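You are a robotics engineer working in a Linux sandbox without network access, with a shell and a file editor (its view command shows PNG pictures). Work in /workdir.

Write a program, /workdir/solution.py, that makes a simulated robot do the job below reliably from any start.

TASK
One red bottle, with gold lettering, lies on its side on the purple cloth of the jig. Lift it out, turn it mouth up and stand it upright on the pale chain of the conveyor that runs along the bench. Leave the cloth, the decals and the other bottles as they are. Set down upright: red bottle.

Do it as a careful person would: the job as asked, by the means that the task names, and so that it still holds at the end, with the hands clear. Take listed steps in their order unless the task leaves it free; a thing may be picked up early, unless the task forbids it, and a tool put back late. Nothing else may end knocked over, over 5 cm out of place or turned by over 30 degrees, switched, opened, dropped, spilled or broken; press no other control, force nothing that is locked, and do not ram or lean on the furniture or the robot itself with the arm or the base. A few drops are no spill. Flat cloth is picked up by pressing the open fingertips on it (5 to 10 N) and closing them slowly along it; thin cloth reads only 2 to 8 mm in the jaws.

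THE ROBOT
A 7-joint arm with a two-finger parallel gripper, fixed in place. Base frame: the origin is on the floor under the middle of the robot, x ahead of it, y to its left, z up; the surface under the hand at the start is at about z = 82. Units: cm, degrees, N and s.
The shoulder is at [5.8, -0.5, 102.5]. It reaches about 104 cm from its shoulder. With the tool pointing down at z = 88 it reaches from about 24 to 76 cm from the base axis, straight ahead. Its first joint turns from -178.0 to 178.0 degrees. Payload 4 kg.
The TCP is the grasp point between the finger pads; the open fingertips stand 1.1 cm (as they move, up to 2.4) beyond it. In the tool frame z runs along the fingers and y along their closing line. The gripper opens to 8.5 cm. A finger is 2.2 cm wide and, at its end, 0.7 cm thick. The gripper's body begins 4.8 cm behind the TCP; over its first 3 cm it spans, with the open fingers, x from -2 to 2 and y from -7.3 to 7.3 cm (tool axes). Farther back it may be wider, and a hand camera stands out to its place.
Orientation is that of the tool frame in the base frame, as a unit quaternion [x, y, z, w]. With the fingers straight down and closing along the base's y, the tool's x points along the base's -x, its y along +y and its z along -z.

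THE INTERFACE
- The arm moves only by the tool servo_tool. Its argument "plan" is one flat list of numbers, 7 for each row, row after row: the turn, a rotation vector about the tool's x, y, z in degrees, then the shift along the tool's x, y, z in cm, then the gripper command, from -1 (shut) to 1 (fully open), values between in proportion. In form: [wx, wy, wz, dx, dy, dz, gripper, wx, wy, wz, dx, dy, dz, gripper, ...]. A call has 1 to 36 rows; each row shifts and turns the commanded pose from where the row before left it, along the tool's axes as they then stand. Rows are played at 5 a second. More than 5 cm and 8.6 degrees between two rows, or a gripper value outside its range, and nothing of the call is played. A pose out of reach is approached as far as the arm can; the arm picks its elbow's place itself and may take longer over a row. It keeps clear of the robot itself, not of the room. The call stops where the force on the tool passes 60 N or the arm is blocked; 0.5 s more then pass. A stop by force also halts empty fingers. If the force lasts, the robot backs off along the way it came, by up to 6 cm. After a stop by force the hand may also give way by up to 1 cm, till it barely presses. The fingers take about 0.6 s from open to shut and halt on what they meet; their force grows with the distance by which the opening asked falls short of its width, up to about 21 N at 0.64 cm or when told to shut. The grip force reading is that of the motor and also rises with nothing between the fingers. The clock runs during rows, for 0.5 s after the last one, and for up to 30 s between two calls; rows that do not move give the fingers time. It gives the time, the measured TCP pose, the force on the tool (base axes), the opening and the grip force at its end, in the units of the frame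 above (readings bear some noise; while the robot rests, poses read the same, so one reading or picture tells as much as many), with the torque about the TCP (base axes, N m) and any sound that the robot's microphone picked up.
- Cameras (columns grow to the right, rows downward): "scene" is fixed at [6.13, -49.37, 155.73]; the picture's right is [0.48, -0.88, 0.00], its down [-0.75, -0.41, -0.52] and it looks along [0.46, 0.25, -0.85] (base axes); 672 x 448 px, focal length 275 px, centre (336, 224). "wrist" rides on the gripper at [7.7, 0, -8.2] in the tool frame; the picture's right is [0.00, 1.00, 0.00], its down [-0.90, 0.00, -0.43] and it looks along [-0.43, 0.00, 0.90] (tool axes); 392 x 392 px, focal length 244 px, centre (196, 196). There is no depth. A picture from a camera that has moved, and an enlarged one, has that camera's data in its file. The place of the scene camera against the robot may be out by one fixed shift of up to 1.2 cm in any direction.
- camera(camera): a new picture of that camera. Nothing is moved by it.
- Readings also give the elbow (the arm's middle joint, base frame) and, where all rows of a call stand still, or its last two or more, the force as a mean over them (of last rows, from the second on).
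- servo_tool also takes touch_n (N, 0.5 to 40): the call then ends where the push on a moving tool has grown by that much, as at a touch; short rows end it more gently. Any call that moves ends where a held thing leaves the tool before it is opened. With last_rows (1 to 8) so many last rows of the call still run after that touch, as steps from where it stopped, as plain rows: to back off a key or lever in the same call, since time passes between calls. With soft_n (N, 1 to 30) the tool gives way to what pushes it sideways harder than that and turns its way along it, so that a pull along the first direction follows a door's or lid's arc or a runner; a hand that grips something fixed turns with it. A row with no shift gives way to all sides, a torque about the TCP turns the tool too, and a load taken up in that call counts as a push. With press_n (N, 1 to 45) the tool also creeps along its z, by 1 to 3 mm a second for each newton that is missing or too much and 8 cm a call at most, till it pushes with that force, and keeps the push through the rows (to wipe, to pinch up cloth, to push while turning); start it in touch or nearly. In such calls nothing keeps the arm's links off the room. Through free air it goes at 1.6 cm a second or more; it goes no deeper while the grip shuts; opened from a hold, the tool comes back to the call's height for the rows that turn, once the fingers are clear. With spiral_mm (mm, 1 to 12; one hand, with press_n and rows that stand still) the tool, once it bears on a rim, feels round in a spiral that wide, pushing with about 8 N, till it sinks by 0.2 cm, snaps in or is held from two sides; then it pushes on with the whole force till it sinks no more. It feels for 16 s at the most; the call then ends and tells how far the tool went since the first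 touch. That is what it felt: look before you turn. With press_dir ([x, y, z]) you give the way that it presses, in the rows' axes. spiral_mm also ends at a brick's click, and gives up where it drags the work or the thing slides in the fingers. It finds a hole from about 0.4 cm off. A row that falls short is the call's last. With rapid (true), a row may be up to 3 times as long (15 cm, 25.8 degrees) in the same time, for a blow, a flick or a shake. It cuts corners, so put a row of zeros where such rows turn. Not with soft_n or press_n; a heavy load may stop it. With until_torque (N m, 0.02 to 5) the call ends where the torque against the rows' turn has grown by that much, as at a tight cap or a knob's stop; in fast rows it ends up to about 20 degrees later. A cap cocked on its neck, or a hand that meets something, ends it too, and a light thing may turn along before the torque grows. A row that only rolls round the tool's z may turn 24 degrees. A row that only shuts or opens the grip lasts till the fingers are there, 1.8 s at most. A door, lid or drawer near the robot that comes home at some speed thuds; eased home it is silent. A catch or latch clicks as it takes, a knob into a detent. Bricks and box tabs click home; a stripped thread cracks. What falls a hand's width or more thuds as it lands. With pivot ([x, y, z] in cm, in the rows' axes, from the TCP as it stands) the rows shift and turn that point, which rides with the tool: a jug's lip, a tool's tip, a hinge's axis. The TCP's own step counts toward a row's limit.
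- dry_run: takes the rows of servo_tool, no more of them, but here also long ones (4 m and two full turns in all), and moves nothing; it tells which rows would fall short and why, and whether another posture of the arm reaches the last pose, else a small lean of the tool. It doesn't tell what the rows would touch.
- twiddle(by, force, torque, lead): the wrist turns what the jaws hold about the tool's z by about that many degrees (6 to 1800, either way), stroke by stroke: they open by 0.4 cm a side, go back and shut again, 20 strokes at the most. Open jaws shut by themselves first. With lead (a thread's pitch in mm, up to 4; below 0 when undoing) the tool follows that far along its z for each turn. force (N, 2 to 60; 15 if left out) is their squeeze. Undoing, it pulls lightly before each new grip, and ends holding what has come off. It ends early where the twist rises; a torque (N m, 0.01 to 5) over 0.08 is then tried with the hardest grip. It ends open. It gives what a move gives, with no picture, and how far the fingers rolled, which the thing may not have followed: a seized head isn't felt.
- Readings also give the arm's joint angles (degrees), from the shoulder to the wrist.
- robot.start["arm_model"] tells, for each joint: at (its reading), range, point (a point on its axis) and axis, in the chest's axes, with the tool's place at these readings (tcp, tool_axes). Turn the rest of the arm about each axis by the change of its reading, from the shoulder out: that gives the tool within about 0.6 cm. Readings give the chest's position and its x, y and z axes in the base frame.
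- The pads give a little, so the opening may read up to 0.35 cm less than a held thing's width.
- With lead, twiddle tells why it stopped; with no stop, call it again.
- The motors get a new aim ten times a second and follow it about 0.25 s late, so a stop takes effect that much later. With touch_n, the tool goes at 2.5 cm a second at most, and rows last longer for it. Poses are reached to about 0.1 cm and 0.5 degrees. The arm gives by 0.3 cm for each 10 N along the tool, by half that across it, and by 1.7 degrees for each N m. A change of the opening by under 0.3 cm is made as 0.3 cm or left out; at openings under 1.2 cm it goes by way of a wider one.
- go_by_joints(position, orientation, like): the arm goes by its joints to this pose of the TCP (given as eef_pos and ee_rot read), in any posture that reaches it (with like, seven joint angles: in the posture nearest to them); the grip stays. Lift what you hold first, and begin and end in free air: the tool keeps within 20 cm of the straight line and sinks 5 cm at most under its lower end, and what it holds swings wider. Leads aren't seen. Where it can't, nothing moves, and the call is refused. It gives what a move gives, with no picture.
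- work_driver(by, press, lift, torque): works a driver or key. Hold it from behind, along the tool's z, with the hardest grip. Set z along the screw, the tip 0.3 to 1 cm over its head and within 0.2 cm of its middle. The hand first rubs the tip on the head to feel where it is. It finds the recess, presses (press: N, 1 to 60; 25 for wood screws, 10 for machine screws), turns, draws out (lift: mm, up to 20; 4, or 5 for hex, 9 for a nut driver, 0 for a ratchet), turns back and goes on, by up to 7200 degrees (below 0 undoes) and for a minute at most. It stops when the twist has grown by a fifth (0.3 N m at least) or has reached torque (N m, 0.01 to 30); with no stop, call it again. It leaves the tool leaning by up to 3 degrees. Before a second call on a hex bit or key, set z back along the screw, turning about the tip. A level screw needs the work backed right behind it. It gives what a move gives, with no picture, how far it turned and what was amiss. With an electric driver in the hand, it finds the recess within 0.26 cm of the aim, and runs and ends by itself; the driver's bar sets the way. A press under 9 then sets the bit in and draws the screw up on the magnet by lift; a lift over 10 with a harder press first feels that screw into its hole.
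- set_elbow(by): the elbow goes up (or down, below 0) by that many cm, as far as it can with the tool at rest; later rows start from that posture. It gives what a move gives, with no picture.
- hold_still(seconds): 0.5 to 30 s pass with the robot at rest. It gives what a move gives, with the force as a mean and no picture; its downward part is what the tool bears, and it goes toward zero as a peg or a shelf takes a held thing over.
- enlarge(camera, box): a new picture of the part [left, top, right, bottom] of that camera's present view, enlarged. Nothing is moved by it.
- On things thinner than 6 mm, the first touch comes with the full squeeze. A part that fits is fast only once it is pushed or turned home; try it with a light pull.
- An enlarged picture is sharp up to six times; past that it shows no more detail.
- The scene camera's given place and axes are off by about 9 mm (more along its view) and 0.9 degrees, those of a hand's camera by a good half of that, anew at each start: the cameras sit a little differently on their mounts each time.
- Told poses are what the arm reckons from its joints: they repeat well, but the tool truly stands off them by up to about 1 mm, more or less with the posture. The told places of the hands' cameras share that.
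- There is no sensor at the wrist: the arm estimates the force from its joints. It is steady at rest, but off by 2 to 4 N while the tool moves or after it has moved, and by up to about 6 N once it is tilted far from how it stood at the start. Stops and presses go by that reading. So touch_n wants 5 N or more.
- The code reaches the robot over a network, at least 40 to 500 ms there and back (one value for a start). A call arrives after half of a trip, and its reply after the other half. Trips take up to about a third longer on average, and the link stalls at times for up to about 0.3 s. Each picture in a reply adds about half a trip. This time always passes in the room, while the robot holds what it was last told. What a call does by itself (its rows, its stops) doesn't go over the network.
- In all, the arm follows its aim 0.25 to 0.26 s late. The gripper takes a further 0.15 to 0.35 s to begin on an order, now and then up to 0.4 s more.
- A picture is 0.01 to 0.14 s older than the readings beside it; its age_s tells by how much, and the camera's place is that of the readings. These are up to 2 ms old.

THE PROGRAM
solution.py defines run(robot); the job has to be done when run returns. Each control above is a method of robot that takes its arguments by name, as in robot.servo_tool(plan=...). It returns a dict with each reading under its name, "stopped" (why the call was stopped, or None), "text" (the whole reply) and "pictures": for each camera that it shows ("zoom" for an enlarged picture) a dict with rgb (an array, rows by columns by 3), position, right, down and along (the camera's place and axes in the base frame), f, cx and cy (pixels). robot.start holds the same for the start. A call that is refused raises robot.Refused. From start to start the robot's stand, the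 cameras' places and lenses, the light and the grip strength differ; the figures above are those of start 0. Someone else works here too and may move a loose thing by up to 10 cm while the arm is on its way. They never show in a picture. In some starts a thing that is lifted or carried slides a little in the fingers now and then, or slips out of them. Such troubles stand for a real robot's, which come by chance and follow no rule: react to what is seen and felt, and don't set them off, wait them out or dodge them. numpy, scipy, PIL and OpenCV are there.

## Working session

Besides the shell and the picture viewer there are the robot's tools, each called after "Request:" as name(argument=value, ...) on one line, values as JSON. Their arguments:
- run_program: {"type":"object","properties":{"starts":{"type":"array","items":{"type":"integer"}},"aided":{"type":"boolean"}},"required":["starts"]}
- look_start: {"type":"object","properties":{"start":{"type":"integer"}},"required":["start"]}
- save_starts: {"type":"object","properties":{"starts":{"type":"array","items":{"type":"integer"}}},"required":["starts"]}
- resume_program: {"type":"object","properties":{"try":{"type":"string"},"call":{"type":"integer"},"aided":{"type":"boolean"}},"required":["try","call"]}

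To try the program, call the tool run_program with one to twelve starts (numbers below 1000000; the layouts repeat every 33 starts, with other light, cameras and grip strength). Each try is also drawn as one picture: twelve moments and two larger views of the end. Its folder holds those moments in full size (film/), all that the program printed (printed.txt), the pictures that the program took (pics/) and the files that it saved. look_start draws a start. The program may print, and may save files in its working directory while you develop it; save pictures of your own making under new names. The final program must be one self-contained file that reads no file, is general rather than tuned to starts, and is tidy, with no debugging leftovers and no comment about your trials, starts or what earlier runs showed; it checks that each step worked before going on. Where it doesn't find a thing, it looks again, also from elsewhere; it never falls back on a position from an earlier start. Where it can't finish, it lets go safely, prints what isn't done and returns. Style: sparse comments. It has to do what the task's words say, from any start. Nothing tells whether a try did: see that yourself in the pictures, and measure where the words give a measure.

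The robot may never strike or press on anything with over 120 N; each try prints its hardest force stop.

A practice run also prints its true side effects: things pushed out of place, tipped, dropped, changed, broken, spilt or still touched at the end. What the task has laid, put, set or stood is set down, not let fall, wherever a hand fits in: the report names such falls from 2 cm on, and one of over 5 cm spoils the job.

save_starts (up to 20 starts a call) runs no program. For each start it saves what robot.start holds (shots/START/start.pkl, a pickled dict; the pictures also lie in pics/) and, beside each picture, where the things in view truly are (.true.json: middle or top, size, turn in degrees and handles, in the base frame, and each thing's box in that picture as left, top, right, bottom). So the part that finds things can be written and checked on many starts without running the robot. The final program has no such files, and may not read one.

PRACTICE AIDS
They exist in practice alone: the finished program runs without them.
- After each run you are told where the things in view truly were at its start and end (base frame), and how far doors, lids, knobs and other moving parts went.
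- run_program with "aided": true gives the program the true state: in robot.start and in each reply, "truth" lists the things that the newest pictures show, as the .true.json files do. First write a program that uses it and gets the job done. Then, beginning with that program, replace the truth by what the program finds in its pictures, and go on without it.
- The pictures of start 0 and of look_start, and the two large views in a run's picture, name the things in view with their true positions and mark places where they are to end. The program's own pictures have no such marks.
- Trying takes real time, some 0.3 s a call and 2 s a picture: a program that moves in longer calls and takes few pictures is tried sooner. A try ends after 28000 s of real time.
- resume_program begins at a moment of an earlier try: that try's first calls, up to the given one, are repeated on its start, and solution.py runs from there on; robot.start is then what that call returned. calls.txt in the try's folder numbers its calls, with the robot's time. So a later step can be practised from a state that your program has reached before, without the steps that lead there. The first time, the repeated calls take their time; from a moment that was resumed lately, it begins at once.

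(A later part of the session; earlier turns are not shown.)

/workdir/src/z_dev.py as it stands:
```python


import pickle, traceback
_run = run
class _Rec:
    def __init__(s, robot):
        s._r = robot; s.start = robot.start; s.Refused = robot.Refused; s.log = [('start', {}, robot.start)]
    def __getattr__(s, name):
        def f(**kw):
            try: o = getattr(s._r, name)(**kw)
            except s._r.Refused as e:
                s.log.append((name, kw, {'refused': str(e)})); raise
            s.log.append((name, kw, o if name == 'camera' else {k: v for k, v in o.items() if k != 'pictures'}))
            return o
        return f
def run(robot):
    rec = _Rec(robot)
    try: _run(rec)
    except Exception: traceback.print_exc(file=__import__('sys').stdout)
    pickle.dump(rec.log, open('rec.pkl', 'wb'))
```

```bash
cd /workdir && ls runs/019_start105 runs/019_start105/film && cat runs/019_start105/printed.txt && cat runs/019_start105/calls.txt | cut -c1-220
```

```text
runs/019_start105:
calls.txt
film
film.png
pics
printed.txt
solution.py

runs/019_start105/film:
00_0s.png
01_17s.png
02_30s.png
03_49s.png
04_60s.png
05_75s.png
06_90s.png
07_100s.png
08_114s.png
09_139s.png
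10_157s.png
11_173s.png
Starting over: the bottle slipped out of the fingers.
Starting over: the bottle slipped out of the fingers.
Not done: the red bottle is not standing on the chain, because the jig's post, which the arm has to pass, was not made out.
1 2.0 s servo_tool
2 9.8 s go_by_joints
3 10.6 s servo_tool
4 13.4 s go_by_joints
5 14.3 s servo_tool
6 14.5 s camera
7 17.1 s go_by_joints
8 18.0 s servo_tool
9 18.1 s camera
10 25.0 s go_by_joints
11 25.9 s servo_tool
12 26.1 s camera
13 29.2 s go_by_joints
14 30.1 s servo_tool
15 30.3 s camera
16 35.7 s go_by_joints
17 36.5 s servo_tool
18 39.5 s go_by_joints
19 40.4 s servo_tool
20 41.5 s servo_tool
21 41.6 s camera
22 43.3 s servo_tool
23 43.5 s camera
24 44.6 s servo_tool
25 48.7 s servo_tool
26 50.8 s servo_tool
27 53.7 s servo_tool
28 53.9 s camera
29 57.3 s servo_tool
30 60.1 s servo_tool
31 63.6 s servo_tool
32 66.2 s servo_tool
33 67.8 s servo_tool
34 69.7 s servo_tool
35 74.8 s go_by_joints
36 75.7 s servo_tool
37 78.5 s go_by_joints
38 79.4 s servo_tool
39 79.5 s camera
40 82.0 s go_by_joints
41 82.8 s servo_tool
42 83.0 s camera
43 89.9 s go_by_joints
44 90.8 s servo_tool
45 90.9 s camera
46 94.1 s go_by_joints
47 95.0 s servo_tool
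48 95.1 s camera
49 100.4 s go_by_joints
50 101.3 s servo_tool
51 104.3 s go_by_joints
52 105.2 s servo_tool
53 106.5 s servo_tool
54 106.7 s camera
55 108.4 s servo_tool
56 108.6 s camera
57 109.6 s servo_tool
58 113.9 s servo_tool
59 116.0 s servo_tool
60 118.4 s servo_tool
61 118.5 s camera
62 122.2 s servo_tool
63 124.4 s servo_tool
64 126.9 s servo_tool
65 130.2 s servo_tool
66 130.4 s camera
67 134.6 s servo_tool
68 137.0 s servo_tool
69 139.5 s servo_tool
70 142.1 s servo_tool
71 143.8 s servo_tool
72 146.0 s servo_tool
73 148.7 s servo_tool
74 150.5 s servo_tool
75 155.8 s go_by_joints
76 156.7 s servo_tool
77 159.5 s go_by_joints
78 160.3 s servo_tool
79 160.5 s camera
80 162.0 s go_by_joints
81 162.9 s servo_tool
82 163.1 s camera
83 165.5 s go_by_joints
84 166.4 s servo_tool
85 166.6 s camera
86 168.1 s go_by_joints
87 168.9 s servo_tool
88 169.1 s camera
89 171.6 s go_by_joints
90 172.5 s servo_tool
91 172.7 s camera
```

```bash
cd /workdir && cat src/b_task.py
```

```text
def choose_spot(chain, post, standing, side):
    """The place on the chain, beside the post, with the widest free lane for the level hand."""
    along = side * chain.along
    ahead = (standing - chain.centre) @ chain.across
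    standing = standing[(ahead > -42) & (ahead < 8)]
    offsets = np.arange(8, 30, 0.5)
    room = np.minimum(offsets - POST_RADIUS, 14)
    if len(standing):
        room = np.minimum(room, np.abs(((standing - post) @ along)[:, None] - offsets).min(0))
    if room.max() < 8.5:
        raise Trouble('there is no free way to the chain')
    return chain.centre + ((post - chain.centre) @ along + offsets[room.argmax()]) * along


# ---------------------------------------------------------------- the arm

class Arm:
    def __init__(self, robot):
        self.robot, self.grip, self.holding = robot, 1.0, False
        self.tcp = self.axes = self.gap = self.force = None
        self.note(robot.start)
        self.shoulder = np.array(robot.start['chest position']) + np.array(robot.start['chest axes']).T @ \
            robot.start['arm_model']['point'][0]

    def note(self, reply):
        """Take the readings; returns why the call was stopped, if it was."""
        self.tcp = np.array(reply['eef_pos'], float)
        self.axes = Rotation.from_quat(reply['ee_rot']).as_matrix()
        self.gap, self.force = reply['finger_gap'], np.array(reply['force'], float)
        if self.holding and self.gap < 7.1:
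            self.holding = False
            raise Trouble('the bottle slipped out of the fingers')
        return reply.get('stopped')

    def bearing(self, point):
        return heading_of(point - self.shoulder)

    def polar(self, radius, bearing, z):
        return at_height(self.shoulder + radius * level(bearing), z)

    def play(self, poses, aim=None, **options):
        """aim: the pose last commanded, where a push keeps the tool off it."""
        plan, (p, r) = [], aim or (self.tcp, self.axes)
        for to_p, to_r in poses:
            plan += [*turn_between(r, to_r), *(r.T @ (to_p - p)), self.grip]
            p, r = to_p, to_r
        return self.note(self.robot.servo_tool(plan=[float(v) for v in plan], **options))

    def follow(self, way, step=3.0, spin=6.0, **options):
        poses, (p, r) = [], (self.tcp, self.axes)
        for to_p, to_r in way:
            w = turn_between(r, to_r)
            count = int(max(np.linalg.norm(to_p - p) / step, np.linalg.norm(w) / spin)) + 1
            poses += [(p + k * (to_p - p), r @ turn(k * w)) for k in np.arange(1, count + 1) / count]
            p, r = to_p, to_r
        for first in range(0, len(poses), 36):
            stopped = self.play(poses[first:first + 36], **options)
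            if stopped:
                return stopped
        return None

    def is_at(self, point, axes, within=1.0):
        return np.linalg.norm(self.tcp - point) < within and np.linalg.norm(turn_between(self.axes, axes)) < 4

    def move(self, way, **options):
        stopped = self.follow(way, **options)
        if not stopped and not self.is_at(*way[-1]):
            stopped = self.follow(way[-1:], **options)
        if not self.is_at(*way[-1]):
            raise Trouble(f'the arm did not get where it was sent ({stopped or "out of reach"})')

    def feel(self, point, step, force):
        """Go straight to point, or only as far as a touch. True if it touched."""
        return bool(self.follow([(point, self.axes)], step=step, touch_n=force))

    def swing(self, point, heading, pitch):
        """Go by the joints, to a posture with the elbow on top."""
        axes = tool(heading, pitch)
        bearing = self.bearing(point - WRIST * axes[:, 2])
        like = [bearing, 0, 0, 100, 0, pitch, (heading - bearing + 180) % 360 - 180]
        with suppress(self.robot.Refused):
            self.note(self.robot.go_by_joints(position=point.tolist(), like=[float(q) for q in like],
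                                              orientation=Rotation.from_matrix(axes).as_quat().tolist()))
        self.move([(point, axes)])

    def jaws(self, grip):
        self.grip, self.holding = grip, False
        self.play([(self.tcp, self.axes)] * 5)


# ---------------------------------------------------------------- the job

class Job:
    def __init__(self, robot):
        self.robot, self.arm = robot, Arm(robot)
        self.gain, self.offset = None, np.zeros(3)
        self.side = self.post = self.chain = self.spot = self.home = self.lettering = None
        self.trail = []

    def look(self):
        picture = self.robot.camera(camera='wrist')['pictures']['wrist']
        if self.gain is None:
            self.gain = white_gain([picture, self.robot.start['pictures']['wrist']])
        return View(picture, self.gain, (self.arm.tcp, self.arm.axes)).remount(self.offset)

    def look_from(self, radius, bearing, z, heading, pitch):
        self.arm.swing(self.arm.polar(radius, bearing, z), heading, pitch)
        return self.look()

    def draw_in(self):
        arm = self.arm
        bearing = arm.bearing(arm.tcp)
        point = arm.polar(35, bearing, TRAVEL_Z + 4)
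        arm.move([(at_height(arm.tcp, max(arm.tcp[2], TRAVEL_Z - 2)), arm.axes), (point, arm.axes)])
        arm.swing(point, bearing, 90)

    def find_target(self):
        """The bottle on the purple cloth, and the wrist view that shows it."""
        picture = self.robot.start['pictures']['scene']
        hint = find_cloth(View(picture, white_gain([picture])))
        bearings = [] if hint is None else [self.arm.bearing(hint) + more for more in (0, 12, -12)]
        for bearing in bearings + [-75, -45, -15, 15, 45, 75]:
            self.side = 1 if bearing < 0 else -1
            view = self.look_from(38, bearing + 20 * self.side, TRAVEL_Z + 6, bearing + 5 * self.side, 55)
            cloth = find_cloth(view)
            bottle = None if cloth is None else find_lying([view], cloth, 22)
            if bottle:
                return bottle, view
        raise Trouble('no red bottle was found on a purple cloth')

    def survey(self):
        """Find the bottle, the jig's post, the other bottles and the chain."""
        arm = self.arm
        self.draw_in()
        bottle, view = self.find_target()
        views, side, bearing = [view], self.side, arm.bearing(bottle.base)
        for aside, ahead in ((52, 24), (38, 14), (62, 20)):
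            views.append(self.look_from(38, bearing + aside * side, TRAVEL_Z + 6, bearing + ahead * side, 53))
            self.post = find_post(views, bottle.base + HEIGHT * bottle.axis)
            if self.post is not None:
                break
        else:
            raise Trouble("the jig's post, which the arm has to pass, was not made out")
        bearing = arm.bearing(self.post)
        for aside, pitch in ((20, 41), (24, 48), (35, 35), (50, 45)):
            pair = [self.look_from(radius, bearing + aside * side, z, bearing + (aside + 18) * side, pitch)
                    for radius, z in ((48, TRAVEL_Z + 4), (61, TRAVEL_Z))]
            views += pair
            offset, sharpness = camera_offset(views, arm.gap)
            self.offset = offset if sharpness > 0.3 else np.zeros(3)
            self.chain = find_chain(*[view.remount(self.offset) for view in pair])
            if self.chain:
                break
        else:
            raise Trouble("the conveyor's chain was not found")
        views = [view.remount(self.offset) for view in views]
        self.spot = choose_spot(self.chain, self.post, find_standing(views), side)
        arm.swing(arm.polar(36, arm.bearing(arm.tcp), TRAVEL_Z + 4), heading_of(self.chain.across), 70)
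        return bottle

    def lookout(self, bottle):
        """A pose above the bottle's base, on the side that faces the robot."""
        heading = heading_of(bottle.axis)
        aside = level(heading + 90) * np.sign(level(heading + 90) @ (self.arm.shoulder - bottle.base))
        return bottle.base + 8 * aside + 16 * UP, heading, 70

    def locate(self, bottle):
        """Come to hover over the bottle's base once two fresh views agree on where it lies."""
        arm = self.arm
        point, heading, pitch = self.lookout(bottle)
        arm.swing(at_height(point, TRAVEL_Z), heading, pitch)
        for _ in range(5):
            point, heading, pitch = self.lookout(bottle)
            arm.move([(point, tool(heading, pitch))])
            views = [self.look()]
            seen = find_lying(views, bottle.base + 9 * bottle.axis, 16)
            if seen is None:
                raise Trouble('the bottle is not where it was seen')
            moved = np.linalg.norm(seen.base - bottle.base) > 4 or angle(seen.axis, bottle.axis) > 20
            bottle = seen
            if not moved:
                arm.move([(bottle.base + 1.8 * bottle.axis + 9 * UP, over(bottle))])
                views.append(self.look())
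                bottle = fit_bottle(views, bottle, slack=(3, 3, 3, 5))
                if support(views, bottle) > 0.6:
                    self.lettering = Lettering(views[-1], bottle)
                    return bottle
                bottle = seen
        raise Trouble('the views of the bottle do not agree')

    def in_hand(self):
        return self.lettering.find(self.look())

    def held(self):
        """The bottle in the hand as it is seen, or else as it usually hangs there."""
        arm = self.arm
        axis = arm.axes @ turn([0, -DROOP, 0])[:, 0]
        return self.in_hand() or Bottle(arm.tcp - PALM_DEPTH * arm.axes[:, 2] - GRIP_AT * axis, axis)

    def check_hold(self):
        bottle = self.held()
        if angle(bottle.axis, self.arm.axes[:, 0]) + SET_PITCH > MOST_LEAN or self.arm.gap < GRIP_GAP - 0.33:
            raise Trouble('the bottle has slid too far in the fingers')
        return bottle

    def grasp(self, bottle):
        """Straddle the narrow base, slide up to where it fills the jaws, seat the palm and shut."""
        arm = self.arm
        axes = over(bottle)

        def place(height, depth):
            return bottle.base + height * bottle.axis + depth * axes[:, 2]

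        arm.move([(place(1.8, -7), axes)])
        for point in (place(1.8, -0.3), place(GRIP_AT, -0.3)):
            for _ in range(2):
                if not arm.is_at(point, axes, 0.4):
                    arm.feel(point, 0.4, 8)
            if not arm.is_at(point, axes, 0.6):
                raise Trouble('the fingers met something beside the bottle')
        for _ in range(3):
            touched = arm.feel(place(GRIP_AT, PALM_DEPTH + 1.5), 0.15, 6)
            seen = self.in_hand()
            if seen is None or (arm.tcp - seen.base - GRIP_AT * seen.axis) @ axes[:, 2] > PALM_DEPTH - 0.45:
                break
        if not touched:
            raise Trouble('the palm did not meet the bottle')
        arm.jaws(-1)
        if abs(arm.gap - GRIP_GAP) > 0.25:
            raise Trouble('the grip is not at the right height on the bottle')
        arm.holding, self.home = True, bottle

    def lift(self):
        """Lift the bottle out of the jig and turn it mouth up."""
        arm, start, heading = self.arm, self.arm.tcp, heading_of(self.home.axis)
        back = -level(heading)
        arm.move([(start + 0.7 * back + 5 * UP, arm.axes)], step=0.7)
        arm.move([(start + 4 * back + 11.5 * UP, tool(heading, 55))], spin=4)
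        arm.move([(at_height(start + 2.5 * back, TRAVEL_Z - 1), tool(heading, 15))], spin=4)
        self.check_hold()

    def carry(self, point, pitch, **options):
        self.trail.append((self.arm.tcp, self.arm.axes))
        self.arm.move([(point, tool(heading_of(self.chain.across), pitch))], **options)

    def bring(self):
        """Carry the bottle along the free lane until it hangs over the chain."""
        arm, across = self.arm, self.chain.across
        entry = self.spot + ((arm.tcp - self.spot) @ across + 4.5) * across
        self.carry(at_height(entry, TRAVEL_Z + 6), CARRY_PITCH, spin=4)
        self.carry(at_height(self.spot, TRAVEL_Z + 6), CARRY_PITCH)
        arm.note(self.robot.set_elbow(by=20))
        self.carry(self.spot + 1.6 * across + 9 * UP, 0, step=2)

    def lean(self, bottle):
        """Degrees by which the bottle leans away from the hand."""
        return np.degrees(np.arctan2(bottle.axis @ self.chain.across, bottle.axis[2]))

    def land(self):
        """Lower the sagging bottle until the far rim of its base meets the chain."""
        arm, across = self.arm, self.chain.across
        bottle = self.check_hold()
        axes = tool(heading_of(across), SET_PITCH)
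        rim = bottle.base + FOOT * unit(across - (across @ bottle.axis) * bottle.axis)
        landing = self.spot + 1.6 * across + (axes @ arm.axes.T @ (arm.tcp - rim))[2] * UP
        axes = tool(heading_of(across), np.degrees((WRIST_LOW - landing[2]) / WRIST))
        arm.move([(landing + 2.2 * UP, axes)], step=1.5)
        for _ in range(4):
            touched = arm.feel(landing - 2 * UP, 0.25, 7)
            if arm.tcp[2] < landing[2] + 1:
                break
        if not touched or arm.tcp[2] > landing[2] + 1.7:
            raise Trouble('the bottle did not meet the chain where it should')

    def stand_up(self):
        """Press down and draw back in small steps, so that the bottle pivots on that rim until it stands flat."""
        arm, across = self.arm, self.chain.across
        aim, before = (arm.tcp, arm.axes), arm.force[2]
        for _ in range(8):
            bottle = self.in_hand()
            lean = self.lean(bottle) if bottle else 18
            if not 5 < lean < MOST_LEAN + 3 or arm.force[2] - before > 18:
                break
            axes = turn(0.04 * max(lean, 14) * np.cross(UP, across)) @ aim[1]
            pose = aim[0] + WRIST * (axes - aim[1])[:, 2] - 0.3 * across, axes
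            stopped = arm.play([pose] * 3, aim)
            aim = (arm.tcp, arm.axes) if stopped else pose
        arm.play([(arm.tcp, arm.axes)] * 3, aim)
        bottle = self.in_hand()
        if bottle and angle(bottle.axis, UP) > 9:
            raise Trouble('the bottle would not come upright')

    def release(self):
        """Open, back away and check that the bottle stands on the chain."""
        arm, across = self.arm, self.chain.across
        bottle = Bottle(at_height(arm.tcp - 0.5 * across, self.spot[2]), UP)
        arm.jaws(1)
        self.trail = []
        arm.move([(arm.tcp - 8 * arm.axes[:, 2], arm.axes)], step=0.7)
        views = [self.look()]
        arm.move([(at_height(arm.tcp - 9 * across, TRAVEL_Z), tool(heading_of(across), 15))])
        views.append(self.look())
        bottle = fit_bottle(views, bottle, slack=(2, 2, 1, 5))
        off = bottle.base - self.spot
        if support(views, bottle) < 0.45 or angle(bottle.axis, UP) > 8 or abs(off[2]) > 2 or abs(off @ across) > 2.8:
            raise Trouble('the bottle is not seen standing on the chain')

    def lay_back(self):
        """Lay the bottle down where it lay, however it has turned in the fingers."""
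        arm, home = self.arm, self.home
        heading = heading_of(home.axis)
        while self.trail:
            arm.follow([self.trail.pop()], spin=4)
        for raised, back, up in ((30, 3.5, 10), (0, 0.8, 5), (0, 0.4, 2)):
            bottle = self.held()
            axes = tool(heading, min(89 - raised - angle(bottle.axis, arm.axes[:, 0]), 90))
            point = home.base - back * home.axis + up * UP + axes @ arm.axes.T @ (arm.tcp - bottle.base)
            arm.follow([(point, axes)], step=1.5, spin=4)
        for _ in range(4):
            if arm.tcp[2] > point[2] - up + 0.5:
                arm.feel(point - (up + 0.7) * UP, 0.25, 8)

    def let_go(self):
        """Lay a held bottle back, open the hand and return to the jig."""
        arm = self.arm
        if arm.holding:
            with suppress(Trouble):
                self.lay_back()
        arm.jaws(1)
        arm.follow([(arm.tcp - 9 * arm.axes[:, 2], arm.axes)], step=1)
        while self.trail:
            arm.follow([self.trail.pop()])

    def do(self):
        for _ in range(6):
            bottle = self.survey()
            try:
                self.grasp(self.locate(bottle))
                self.lift()
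                self.bring()
                self.land()
                self.stand_up()
            except (Trouble, self.robot.Refused) as trouble:
                print(f'Starting over: {trouble}.')
                self.let_go()
                point, heading, pitch = self.lookout(bottle)
                self.arm.move([(point, tool(heading, pitch))])
            else:
                return self.release()
        raise Trouble('every attempt to bring it there failed')


def run(robot):
    job = Job(robot)
    try:
        job.do()
        print('Done: the red bottle stands upright on the chain.')
    except (Trouble, robot.Refused) as trouble:
        print(f'Not done: the red bottle is not standing on the chain, because {trouble}.')
        if job.arm.holding:
            with suppress(Trouble, robot.Refused):
                job.let_go()
```

```bash
cd /workdir && cat src/a_vision.py; cat build.sh
```

```text
"""Lift the lying red bottle out of the jig and stand it on the conveyor's chain.

The bottle is wider than the jaws except near its base, so it is taken there,
from above and with the palm against its side, and set down with a level hand.
"""
from collections import namedtuple
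from contextlib import suppress

import cv2
import numpy as np
from scipy import ndimage as ndi
from scipy.optimize import least_squares
from scipy.spatial.transform import Rotation

BENCH_Z = 82.0
UP = np.array([0.0, 0.0, 1.0])
# (height, radius) of the bottle's red body
PROFILE = np.array([(-0.07, 3.2), (0.1, 3.42), (0.5, 3.54), (1.4, 3.63), (4.4, 3.90), (8.4, 4.26), (12.4, 4.59),
                    (13.6, 4.66), (15.2, 4.70), (16.4, 4.52), (17.3, 4.0), (17.9, 3.1), (18.3, 1.85)])
HEIGHT = 20.8
FOOT = 3.35          # radius of the rim that it stands on
TRAVEL_Z = BENCH_Z + HEIGHT + 7.5
GRIP_AT = 4.2        # TCP above the bottle's base
PALM_DEPTH = 0.9     # the axis lies this far behind the TCP when the palm touches
GRIP_GAP = 7.88      # opening of the jaws there
DROOP = 7.0          # the held bottle sags by about this angle
WRIST = 31.0         # from the TCP back to the wrist
POST_RADIUS = 2.5
WRIST_LOW = BENCH_Z + 10.4   # clears low things on the bench
SET_PITCH = 5.0      # usual pitch of the hand with the wrist there
CARRY_PITCH = -12.0  # lets the carried bottle lean against the palm
MOST_LEAN = 24.0     # beyond this, pressing the bottle down does not right it
NEAREST = 2.6        # the wrist camera shows nothing closer
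FINGER_ZONE = np.array([(0, 392), (0, 275), (70, 225), (125, 225), (130, 290), (105, 355), (287, 355),
                        (262, 290), (267, 225), (322, 225), (392, 275), (392, 392)])

Bottle = namedtuple('Bottle', 'base axis')
Chain = namedtuple('Chain', 'centre across along')


class Trouble(Exception):
    pass


def unit(v):
    return v / np.linalg.norm(v, axis=-1, keepdims=True)


def level(heading):
    return np.array([np.cos(np.radians(heading)), np.sin(np.radians(heading)), 0.0])


def heading_of(v):
    return np.degrees(np.arctan2(v[1], v[0]))


def angle(a, b):
    return np.degrees(np.arccos(np.clip(a @ b, -1, 1)))


def turn(vector):
    return Rotation.from_rotvec(vector, degrees=True).as_matrix()


def tool(heading, pitch):
    """Tool axes pointing along heading and pitch degrees down, camera on top."""
    return turn([0, 0, heading]) @ turn([0, pitch, 0]) @ np.array([[0, 0, 1.0], [0, -1, 0], [1, 0, 0]])


def over(bottle):
    """Tool axes for taking a lying bottle from above."""
    return tool(heading_of(bottle.axis), angle(bottle.axis, UP))


def turn_between(a, b):
    return Rotation.from_matrix(a.T @ b).as_rotvec(degrees=True)


def at_height(point, z):
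    return np.array([point[0], point[1], z], float)


def sample(image, uv):
    return ndi.map_coordinates(image, [uv[..., 1] - 0.5, uv[..., 0] - 0.5], order=1, mode='nearest')


def grid(xs, ys, z):
    x, y = np.meshgrid(xs, ys, indexing='ij')
    return np.stack([x, y, np.full_like(x, z, dtype=float)], -1)


# ---------------------------------------------------------------- pictures

def white_gain(pictures):
    px = np.vstack([p['rgb'].reshape(-1, 3) for p in pictures]).astype(float)
    grey = px[(px.min(1) > 45) & (px.max(1) < 245) & (px.min(1) > 0.6 * px.max(1))]
    return np.median(grey.mean(1, keepdims=True) / grey, axis=0) if len(grey) > 200 else np.ones(3)


class View:
    """A picture with its camera and soft colour masks. hand: the TCP pose, for wrist pictures."""

    def __init__(self, picture, gain, hand=None):
        self.picture, self.hand = picture, hand
        self.position = np.array(picture['position'], float)
        self.axes = np.array([picture['right'], picture['down'], picture['along']], float)
        self.f, self.middle = picture['f'], np.array([picture['cx'], picture['cy']], float)
        raw = picture['rgb'].astype(np.float32)
        rgb = cv2.GaussianBlur(raw * np.float32(gain), (0, 0), 0.7)
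        r, g, b = np.moveaxis(rgb, -1, 0)
        self.log = np.log(rgb.mean(-1) + 10)
        warm = np.clip(((r - np.maximum(g, b)) / (r + 12) - 0.05) / 0.25, 0, 1)
        tan = np.clip(((g - b) / (np.abs(r - g) + 4) - 0.1) / 0.15, 0, 1)
        self.red = warm * (1 - tan)
        self.brown = np.clip(((r - b) / (r + 12) - 0.15) / 0.15, 0, 1) * tan * (r > 1.15 * g)
        self.gold = np.clip((g - b) / (r + 12) / 0.2, 0, 1)
        r, g, b = np.moveaxis(cv2.GaussianBlur(rgb, (0, 0), 1.5), -1, 0)
        self.purple = ((np.minimum(r, b) > 1.25 * g + 2) & (b > 0.85 * r) & (b < 1.8 * r)).astype(np.float32)
        self.usable = np.zeros(raw.shape[:2], np.float32)
        self.usable[2:-2, 2:-2] = 1
        if hand is not None:
            cv2.fillPoly(self.usable, [FINGER_ZONE.astype(np.int32)], 0)

    def remount(self, offset):
        self.position = self.picture['position'] + self.hand[1] @ offset
        return self

    def project(self, points):
        d = (points - self.position) @ self.axes.T
        return self.middle + self.f * d[..., :2] / np.maximum(d[..., 2:], 1e-3)

    def read(self, image, points):
        """Values of image at these places, and which of them are in sight."""
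        uv = self.project(points)
        return sample(image, uv), sample(self.usable, uv) > 0.99


def camera_offset(views, gap):
    """How far the wrist camera sits off its told place (tool axes), from the outline of the finger pads."""
    bright = np.log(cv2.GaussianBlur(np.max([v.picture['rgb'].max(-1) for v in views], 0).astype(np.float32),
                                     (0, 0), 0.7) + 25)
    view = views[0]
    tcp, axes = view.hand
    points, outward = [], []
    for side in (-1, 1):
        y = side * gap / 2
        corners = np.array([(1.1, y + side * 0.6, 1.1), (1.1, y, 1.1), (-1.1, y, 1.1), (-1.1, y, -2.6)])
        for a, b, count in zip(corners, corners[1:], (10, 10, 14)):
            line = tcp + np.linspace(a, b, count + 2)[1:-1] @ axes.T
            du, dv = unit(view.project(line[-1]) - view.project(line[0]))
            points.append(line)
            outward.append(np.tile([-side * dv, side * du], (count, 1)))
    points, outward = np.vstack(points), np.vstack(outward)
    best = np.zeros(3)
    for span, width in ((1.2, 2.0), (0.2, 1.0)):
        steps = np.linspace(-span, span, 21)
        trial = best + np.stack(np.meshgrid(steps, steps, steps), -1).reshape(-1, 3)
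        uv = view.project(points - (trial @ axes.T)[:, None] + view.position - view.picture['position'])
        step = sample(bright, uv + width * outward) - sample(bright, uv - width * outward)
        score = np.tanh(step).mean(1)
        best = trial[score.argmax()]
    return best, score.max()


# ---------------------------------------------------------------- the bottle

def frame_of(axis):
    side = unit(np.cross(axis, np.eye(3)[np.abs(axis).argmin()]))
    return np.array([side, np.cross(axis, side), axis])


def outline(view, bottle, spacing=5.0):
    """Points of the bottle on its silhouette, their pixels and the outward normals there."""
    phi = np.linspace(0, 2 * np.pi, 90, endpoint=False)
    rings = np.vstack([np.c_[r * np.cos(phi), r * np.sin(phi), np.full(90, h)] for h, r in PROFILE])
    rings = bottle.base + rings @ frame_of(bottle.axis)
    rings = rings[(rings - view.position) @ view.axes[2] > 1.0]
    if len(rings) < 20:
        return np.zeros((0, 3)), np.zeros((0, 2)), np.zeros((0, 2))
    uv = view.project(rings)
    hull = cv2.convexHull(uv.astype(np.float32), returnPoints=False)[:, 0]
    hull = np.r_[hull, hull[0]]
    edges = np.diff(uv[hull], axis=0)
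    run = np.r_[0, np.cumsum(np.linalg.norm(edges, axis=1))]
    at = np.arange(0, run[-1], max(spacing, run[-1] / 1500))
    k = np.searchsorted(run, at, side='right') - 1
    points = rings[hull[k]] + ((at - run[k]) / np.diff(run)[k])[:, None] * (rings[hull[k + 1]] - rings[hull[k]])
    pixels, normals = view.project(points), unit(edges[k])[:, ::-1] * [1, -1]
    seen = sample(view.usable, pixels) > 0.99
    return points[seen], pixels[seen], normals[seen]


def red_edge(view, pixels, normals, reach):
    """Distance along each normal to where the red ends, and how sharply it does."""
    t = np.arange(-reach - 3, reach + 3.01, 0.5)
    line = sample(view.red, pixels[:, None] + t[:, None] * normals[:, None])
    kernel = np.r_[np.linspace(0.3, 1, 6), 0, -np.linspace(1, 0.3, 6)]
    step = ndi.correlate1d(line, kernel / kernel[:6].sum(), axis=1)[:, 6:-6]
    k = (step * (1 - 0.3 * (t[6:-6] / reach) ** 2)).argmax(1)
    return t[6:-6][k], step[np.arange(len(k)), k]


def fit_bottle(views, start, slack=(3, 3, 3, 20), reaches=(12, 8, 5, 3, 3)):
    """Match the silhouette to the red edges. slack: how far base (x, y, z) and axis may be off."""
    side = frame_of(start.axis)[:2]
    scale = np.r_[slack, slack[3]]

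    def posed(x):
        spin = turn(x[3:] @ side)
        return spin, Bottle(start.base + x[:3], spin @ start.axis)

    x = np.zeros(5)
    for reach in reaches:
        spin, bottle = posed(x)
        matches = []
        for view in views:
            points, pixels, normals = outline(view, bottle)
            if len(points):
                shift, sharp = red_edge(view, pixels, normals, reach)
                ok = sharp > 0.2
                matches.append((view, (points[ok] - bottle.base) @ spin, (pixels + shift[:, None] * normals)[ok],
                                normals[ok]))

        def misfit(x):
            spin, bottle = posed(x)
            return np.concatenate([x / scale] + [((view.project(bottle.base + own @ spin.T) - goal) * normals).sum(1)
                                                 for view, own, goal, normals in matches])

        x = least_squares(misfit, x, loss='cauchy', f_scale=reach / 3, max_nfev=12).x
    return posed(x)[1]


def support(views, bottle):
    """Share of the visible silhouette that lies on an edge of red, in the worst view that shows it."""
    shares = []
    for view in views:
        _, pixels, normals = outline(view, bottle)
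        if len(pixels) >= 20:
            shift, sharp = red_edge(view, pixels, normals, 4)
            shares.append(np.mean((sharp > 0.3) & (np.abs(shift) < 2.6)))
    return min(shares, default=0.0)


def lying_guesses(views, around, radius, count=5):
    """Poses where the outline of a lying bottle best matches the red of all views."""
    cell = 0.75
    steps = np.arange(-radius - 12, radius + 12, cell)
    places = grid(around[0] + steps, around[1] + steps, BENCH_Z + 6)
    red, seen = zip(*[v.read(v.red, places) for v in views])
    plan = np.where(np.any(seen, 0), np.where(seen, red, 1).min(0), 0.35).astype(np.float32)
    near = grid(*[np.arange(-18, 19) * cell] * 2, 0)
    scores = []
    headings = np.arange(0, 360, 10)
    for heading in headings:
        h, off = near @ level(heading) + 9, np.abs(near @ level(heading + 90))
        inside = (h > 0) & (h < 18) & (off < np.interp(h, *PROFILE.T))
        rim = ndi.binary_dilation(inside, iterations=4) & ~ndi.binary_dilation(inside)
        scores.append(cv2.filter2D(plan, -1, np.float32(inside / inside.sum() - 0.7 * rim / rim.sum()),
                                   borderType=cv2.BORDER_CONSTANT))
    scores = np.array(scores)
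    best = scores.max(0)
    peaks = np.argwhere((best == ndi.maximum_filter(best, 9)) & (best > 0.35))
    guesses = []
    for i, j in sorted(peaks, key=lambda p: -best[tuple(p)])[:count]:
        axis = level(headings[scores[:, i, j].argmax()])
        guesses += [Bottle(places[i, j] - 9 * a, a) for a in (axis, -axis)]
    return guesses


def find_lying(views, around, radius):
    found = []
    for guess in lying_guesses(views, around, radius):
        bottle = fit_bottle(views, guess, slack=(3, 3, 1, 10))
        middle = bottle.base + 9 * bottle.axis
        plausible = abs(bottle.axis[2]) < 0.25 and 3 < middle[2] - BENCH_Z < 9.5
        if plausible and np.linalg.norm((middle - around)[:2]) < radius:
            found.append((support(views, bottle), bottle))
    score, bottle = max(found, key=lambda f: f[0], default=(0, None))
    return bottle if score > 0.6 else None


def find_cloth(view):
    """Rough place of the purple cloth that has something red on it."""
    places = grid(np.arange(-40, 100.0), np.arange(-100, 100.0), BENCH_Z + 3)
    purple, seen = view.read(view.purple, places)
    red = view.read(view.red, places)[0] * seen
    purple = ndi.binary_opening(purple * seen > 0.5)
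    score = ndi.gaussian_filter(purple * 1.0, 6) * np.minimum(ndi.gaussian_filter(red, 6), 0.2)
    return places[np.unravel_index(score.argmax(), score.shape)] if score.max() > 0.01 else None


class Lettering:
    """The gold print as one view showed it; it tells the bottle's pose when that fills the picture."""

    def __init__(self, view, bottle):
        towards = view.position - bottle.base
        away = -unit(towards - (towards @ bottle.axis) * bottle.axis)
        h, phi = [a.ravel() for a in np.meshgrid(np.arange(3, 13, 0.1), np.arange(-0.6, 0.6, 0.025))]
        r = np.interp(h, *PROFILE.T)
        own = np.c_[h, r * np.sin(phi), -r * np.cos(phi)]
        gold, seen = view.read(view.gold, bottle.base + own @ [bottle.axis, np.cross(away, bottle.axis), away])
        self.points, self.gold = own[seen] - [GRIP_AT, 0, 0], gold[seen]

    def match(self, view, image, poses, every):
        """Normalised image and print values for poses (shift, turn) in the tool's frame."""
        tcp, axes = view.hand
        points = np.einsum('kij,nj->kni', turn(poses[:, 3:]), self.points[::every]) + poses[:, None, :3]
        points = tcp + points @ axes.T
        uv = view.project(points)
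        weight = np.clip(np.minimum(uv, len(image) - uv).min(-1) / 10, 1e-6, 1)
        weight *= np.clip(((points - view.position) @ view.axes[2] - NEAREST) / 0.2, 1e-6, 1)
        share = np.minimum(weight.mean(1, keepdims=True) / 0.2, 1)
        weight /= weight.sum(1, keepdims=True)

        def normalised(values):
            values = values - (values * weight).sum(1, keepdims=True)
            return values * np.sqrt(weight / ((values ** 2 * weight).sum(1, keepdims=True) + 0.005))

        return normalised(sample(image, uv)) * share, normalised(self.gold[::every])

    def score(self, view, image, poses, every):
        return np.prod(self.match(view, image, poses, every), 0).sum(1)

    def find(self, view):
        if self.gold.sum() < 200:
            return None
        images = [cv2.GaussianBlur(view.gold, (0, 0), blur).astype(float) for blur in (8, 3)]
        scale = np.array([0.1, 0.1, 0.1, 2, 2, 2])
        shifts = grid(np.arange(-2.5, 2.6, 0.25), np.arange(-1.5, 1.6, 0.3), 0).reshape(-1, 3)[:, [0, 2, 1]]

        def misfit(x, image):
            seen, known = self.match(view, image, (x * scale)[None], 3)
            return np.r_[(seen - known)[0], 0.02 * x[[3, 5]]]

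        poses = []
        for lean in range(-8, 60, 6):
            trials = np.c_[shifts, np.tile([0, -lean, 0], (len(shifts), 1))]
            pose = trials[self.score(view, images[0], trials, 7).argmax()]
            for image in images:
                pose = scale * least_squares(misfit, pose / scale, args=(image,), ftol=1e-4, max_nfev=25).x
            poses.append(pose)
        scores = self.score(view, images[1], np.array(poses), 1)
        pose = poses[scores.argmax()]
        self.last = scores, poses  #DEV
        tcp, axes = view.hand
        axis = axes @ turn(pose[3:])[:, 0]
        return Bottle(tcp + axes @ pose[:3] - GRIP_AT * axis, axis) if scores.max() > 0.72 else None


# ---------------------------------------------------------------- the surroundings

def columns(views, colour, heights, least):
    """Floor cells over which every view that sees them shows this colour all the way up."""
    places = grid(np.arange(-10, 105, 0.5), np.arange(-90, 90, 0.5), 0)
    votes, veto = np.zeros(places.shape[:2]), np.zeros(places.shape[:2], bool)
    for view in views:
        mask = cv2.morphologyEx(getattr(view, colour), cv2.MORPH_CLOSE, np.ones((5, 5)))
        value, seen = np.moveaxis([view.read(mask, places + z * UP) for z in heights], 1, 0)
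        count = seen.sum(0)
        hit = ((value > 0.4) * seen).sum(0) > 0.7 * count
        votes += hit & (count >= 3)
        veto |= ~hit & (count >= 2)
    cells = ndi.binary_opening((votes >= least) & ~veto, np.ones((3, 3)))
    labels, count = ndi.label(cells)
    return [places[labels == k] for k in range(1, count + 1)]


def find_post(views, near):
    posts = [c.mean(0) for c in columns(views, 'brown', BENCH_Z + np.arange(7, 28, 1.5), 2)]
    post = min(posts, key=lambda p: np.linalg.norm((p - near)[:2]), default=None)
    return post if post is not None and np.linalg.norm((post - near)[:2]) < 30 else None


def find_standing(views):
    cells = [c for c in columns(views, 'red', BENCH_Z + np.arange(8, 17.0), 1) if len(c) > 40]
    return np.vstack(cells) if cells else np.zeros((0, 3))


def joints_map(view, places):
    """Thin dark lines that cross the second axis of a top view."""
    log, seen = view.read(view.log, places)
    lines = cv2.morphologyEx(log, cv2.MORPH_BLACKHAT, np.ones((1, 9)))
    seen = ndi.binary_erosion(seen & (view.read(view.red, places)[0] < 0.1), np.ones((1, 9)))
    return np.minimum(lines, 0.4) * seen, seen


def chain_in(view, z):
    """The band of evenly spaced joints in one view, if it lies at height z."""
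    cell = 0.2
    steps = np.arange(-36, 36, cell)
    ray = view.axes[2] - 0.2 * view.axes[1]
    middle = view.position + ray * (z - view.position[2]) / ray[2]
    flat = grid(steps, steps, 0)
    log, seen = view.read(view.log, middle + flat)
    gx, gy = [ndi.gaussian_filter(log, 1.5, order=o) * ndi.binary_erosion(seen, iterations=6) for o in ((1, 0), (0, 1))]
    bins = np.round(2 * np.degrees(np.arctan2(gy, gx))).astype(int) % 360
    votes = np.bincount(bins.ravel(), np.hypot(gx, gy).ravel(), 360)
    heading = ndi.gaussian_filter1d(votes, 2, mode='wrap').argmax() / 2
    found = []
    for heading in (heading, heading + 90):
        across = level(heading) * np.sign(level(heading) @ middle)
        along = np.cross(UP, across)
        lines, seen = joints_map(view, middle + flat[..., :1] * across + flat[..., 1:2] * along)
        count = np.maximum(seen.sum(1, keepdims=True), 30 / cell)
        lines = (lines - lines.sum(1, keepdims=True) / count) * seen
        waves = np.exp(2j * np.pi * steps[:, None] / np.arange(5, 11, 0.05))
        power = np.min([np.abs(lines @ waves ** k) for k in (1, 2)], 0) / count
        band = ndi.uniform_filter1d(power, int(10 / cell), axis=0)
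        row, period = np.unravel_index(band.argmax(), band.shape)
        strong = ndi.binary_closing(power[:, period] > 0.45 * band.max(), np.ones(5))
        labels = ndi.label(strong)[0]
        rows = steps[(labels == labels[row]) & strong]
        if len(rows) and 9 < np.ptp(rows) < 14:
            found.append((band.max(), Chain(middle + rows.mean() * across, across, along)))
    score, chain = max(found, key=lambda f: f[0], default=(0, None))
    return chain if score > 0.003 else None


def find_chain(first, second):
    """The chain, at the height where its joints coincide in two views."""
    heights = BENCH_Z + np.arange(0, 9, 0.1)
    z = heights.mean()
    for _ in range(2):
        chain = chain_in(second, z)
        if chain is None:
            return None
        flat = grid(np.arange(-4.5, 4.5, 0.2), np.arange(-25, 25, 0.2), 0)
        strip = flat[..., :1] * chain.across + flat[..., 1:2] * chain.along
        ray = chain.centre - second.position
        match = []
        for height in heights:
            places = second.position + ray * (height - second.position[2]) / ray[2] + strip
            (a, seen_a), (b, seen_b) = joints_map(first, places), joints_map(second, places)
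            both = seen_a & seen_b
            match.append(np.corrcoef(a[both], b[both])[0, 1] if both.sum() > 2000 else 0)
        if max(match) < 0.4:
            return None
        z = heights[np.argmax(match)]
    return chain_in(second, z)
cd /workdir; cat src/a_vision.py src/b_task.py | grep -v "#DEV" > solution.py
if [ "$1" = dev ]; then cat src/z_dev.py >> solution.py; fi
python -m pyflakes solution.py 2>/dev/null; python -c "import ast;ast.parse(open('/workdir/solution.py').read())"
```

View /workdir/runs/019_start105/film.png

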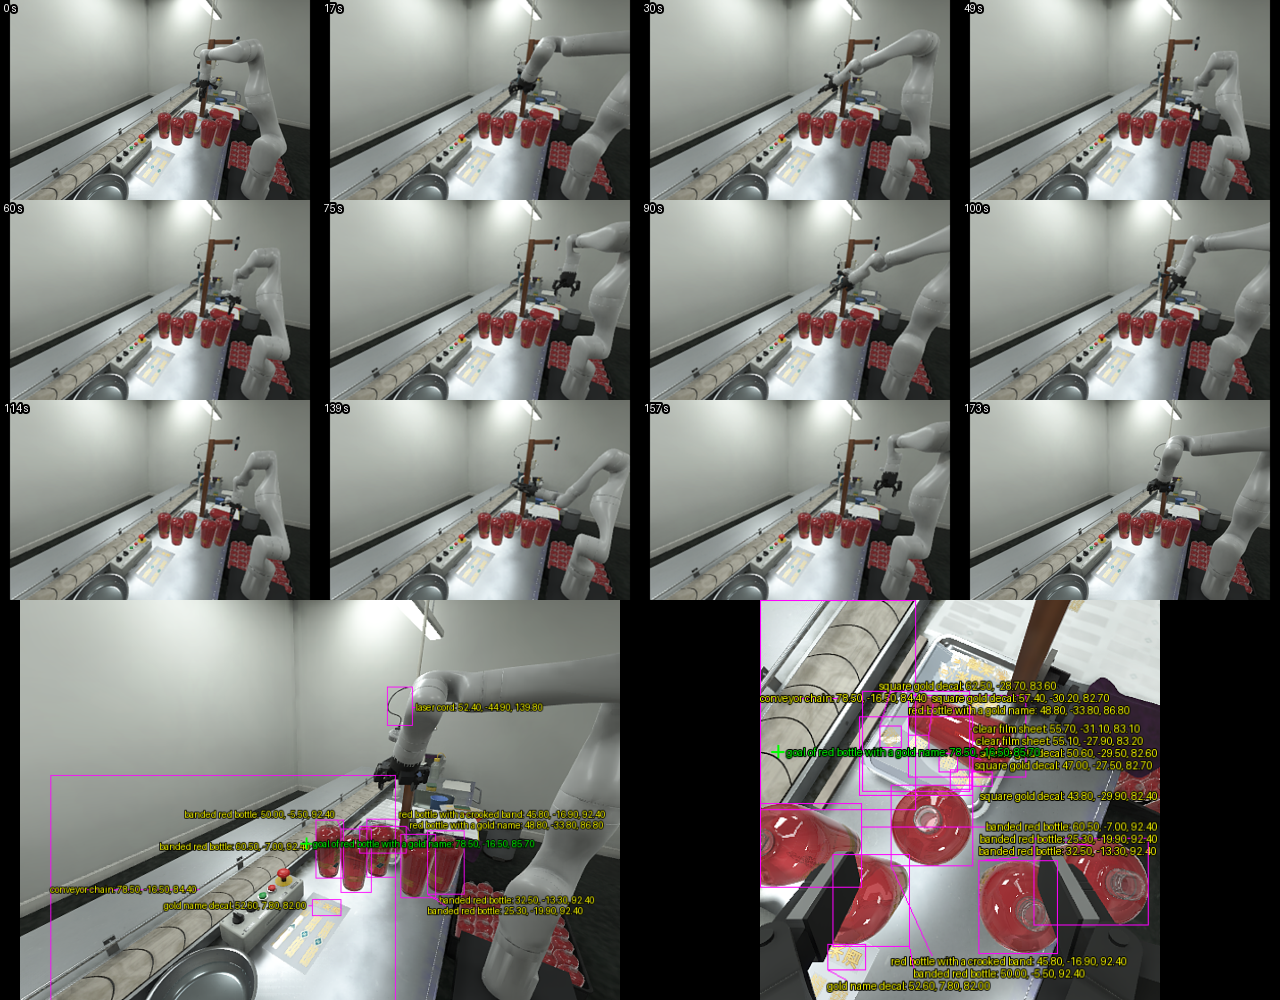

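```bash
cd /workdir && ls runs/019_start105/pics | head -100; cat src/z_dev.py; cat mkexp.py; cat rec2.py
```

```text
000_scene.json
000_scene.png
000_wrist.json
000_wrist.png
007_wrist.json
007_wrist.png
011_wrist.json
011_wrist.png
015_wrist.json
015_wrist.png
019_wrist.json
019_wrist.png
027_wrist.json
027_wrist.png
029_wrist.json
029_wrist.png
035_wrist.json
035_wrist.png
050_wrist.json
050_wrist.png
054_wrist.json
054_wrist.png
058_wrist.json
058_wrist.png
062_wrist.json
062_wrist.png
070_wrist.json
070_wrist.png
072_wrist.json
072_wrist.png
078_wrist.json
078_wrist.png
085_wrist.json
085_wrist.png
101_wrist.json
101_wrist.png
104_wrist.json
104_wrist.png
108_wrist.json
108_wrist.png
111_wrist.json
111_wrist.png
114_wrist.json
114_wrist.png


import pickle, traceback
_run = run
class _Rec:
    def __init__(s, robot):
        s._r = robot; s.start = robot.start; s.Refused = robot.Refused; s.log = [('start', {}, robot.start)]
    def __getattr__(s, name):
        def f(**kw):
            try: o = getattr(s._r, name)(**kw)
            except s._r.Refused as e:
                s.log.append((name, kw, {'refused': str(e)})); raise
            s.log.append((name, kw, o if name == 'camera' else {k: v for k, v in o.items() if k != 'pictures'}))
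            return o
        return f
def run(robot):
    rec = _Rec(robot)
    try: _run(rec)
    except Exception: traceback.print_exc(file=__import__('sys').stdout)
    pickle.dump(rec.log, open('rec.pkl', 'wb'))
# usage: mkexp.py RUN hover_view_index 'statements'
import sys,base64,pickle,os
args=sys.argv[1:]; sys.argv=['x']
exec(open('/workdir/t_track.py').read().split("if __name__")[0])
exec(open('src/b_task.py').read())
V,off,sc=load(args[0]); k=[v.i for v in V].index(int(args[1]))
b=find_lying([V[k-1]],V[k].hand[0]+7*V[k].hand[1][:,0],16); b=fit_bottle([V[k-1],V[k]],b,slack=(3,3,3,5)); L=Lettering(V[k],b)
chain=find_chain(V[2],V[3]); post=find_post(V[:2],b.base+HEIGHT*b.axis); spot=choose_spot(chain,post,find_standing(V[:4]),1)
R=pickle.load(open(f'runs/{args[0]}/rec.pkl','rb'))
gain=white_gain([V[0].picture,R[0][2]['pictures']['wrist']])
st=dict(home=[x.tolist() for x in b],chain=[x.tolist() for x in chain],spot=spot.tolist(),off=off.tolist(),gain=gain.tolist(),pts=L.points.round(3).tolist(),gold=L.gold.astype(float).round(2).tolist())
os.system('cat src/a_vision.py src/b_task.py | grep -v "#DEV" > solution.py')
open('solution.py','a').write(f'''
ST={st!r}
def run(robot):
    robot.start.setdefault('arm_model',{{'point':[[5.8,-0.5,0]]}})
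    job=Job(robot); A=np.array
    job.home=Bottle(*map(A,ST['home'])); job.chain=Chain(*map(A,ST['chain'])); job.spot=A(ST['spot']); job.offset=A(ST['off']); job.gain=A(ST['gain'])
    job.lettering=Lettering.__new__(Lettering); job.lettering.points=A(ST['pts']); job.lettering.gold=A(ST['gold'])
    job.arm.grip=-1; job.arm.holding=True; arm=job.arm
    {args[2]}
'''+open('src/z_dev.py').read())
import pickle,sys,numpy as np
from scipy.spatial.transform import Rotation as Rot
L=pickle.load(open('runs/'+sys.argv[1]+'/rec.pkl','rb'))
lo=int(sys.argv[2]) if len(sys.argv)>2 else 0; hi=int(sys.argv[3]) if len(sys.argv)>3 else 999
prev=8.5
for i,(name,kw,o) in list(enumerate(L))[lo:hi]:
    if 'refused' in o: print(i,name,'REFUSED',o['refused']); continue
    if name=='camera': continue
    g=o['finger_gap']; show=g<8.3 or prev<8.3 or len(sys.argv)>4; prev=g
    if not show: continue
    R=Rot.from_quat(o['ee_rot']).as_matrix(); p=np.array(o['eef_pos'])
    b=[t for t in o.get('truth') or [] if 'bottle with a gold' in t['name']]
    s=''
    if b:
        c=np.array(b[0]['centre']); d=R.T@(c-p); s=f"t{b[0]['tilt']} in {d[0]:.1f} {d[2]:.1f}"+(f' {c}' if g<6.5 or g>8.3 else '')
    print(i,'T' if 'touch_n' in kw else name[:1],*[f'{v:.1f}' for v in p],f"p{-np.degrees(np.arcsin(R[2,2])):.0f} F{o['force'][0]:.0f},{o['force'][2]:.0f} g{g} {o['grasp_force']:.0f}",s,'!' if o['stopped'] else '')
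```

```bash
cd /workdir && python -c "
from PIL import Image
d='runs/019_start105/'
ims=[Image.open(d+'pics/%03d_wrist.png'%i).convert('RGB') for i in (35,78,85)]
W=Image.new('RGB',(392*3,392+448),'black')
for k,i in enumerate(ims): W.paste(i,(392*k,0))
f=Image.open(d+'film/09_139s.png').convert('RGB'); print(f.size)
W.paste(f.resize((672,448)),(0,392))
W.save('view105.png')
"; ls runs | tail -50
```

```text
(640, 400)
002_start1
003_start1
003_start17
003_start9
004_start9
005_start9
006_start0
006_start1
006_start2
006_start3
006_start4
006_start5
008_start1
008_start2
008_start5
009_start1
010_start2
011_start1
011_start16
011_start5
012_start5
013_start5
014_start1
014_start16
014_start5
015_start10
015_start11
015_start12
015_start13
015_start14
015_start6
015_start7
015_start8
016_start13
016_start5
016_start6
017_start13
018_start6
019_start101
019_start102
019_start103
019_start104
019_start105
019_start106
019_start107
019_start108
019_start109
019_start110
```

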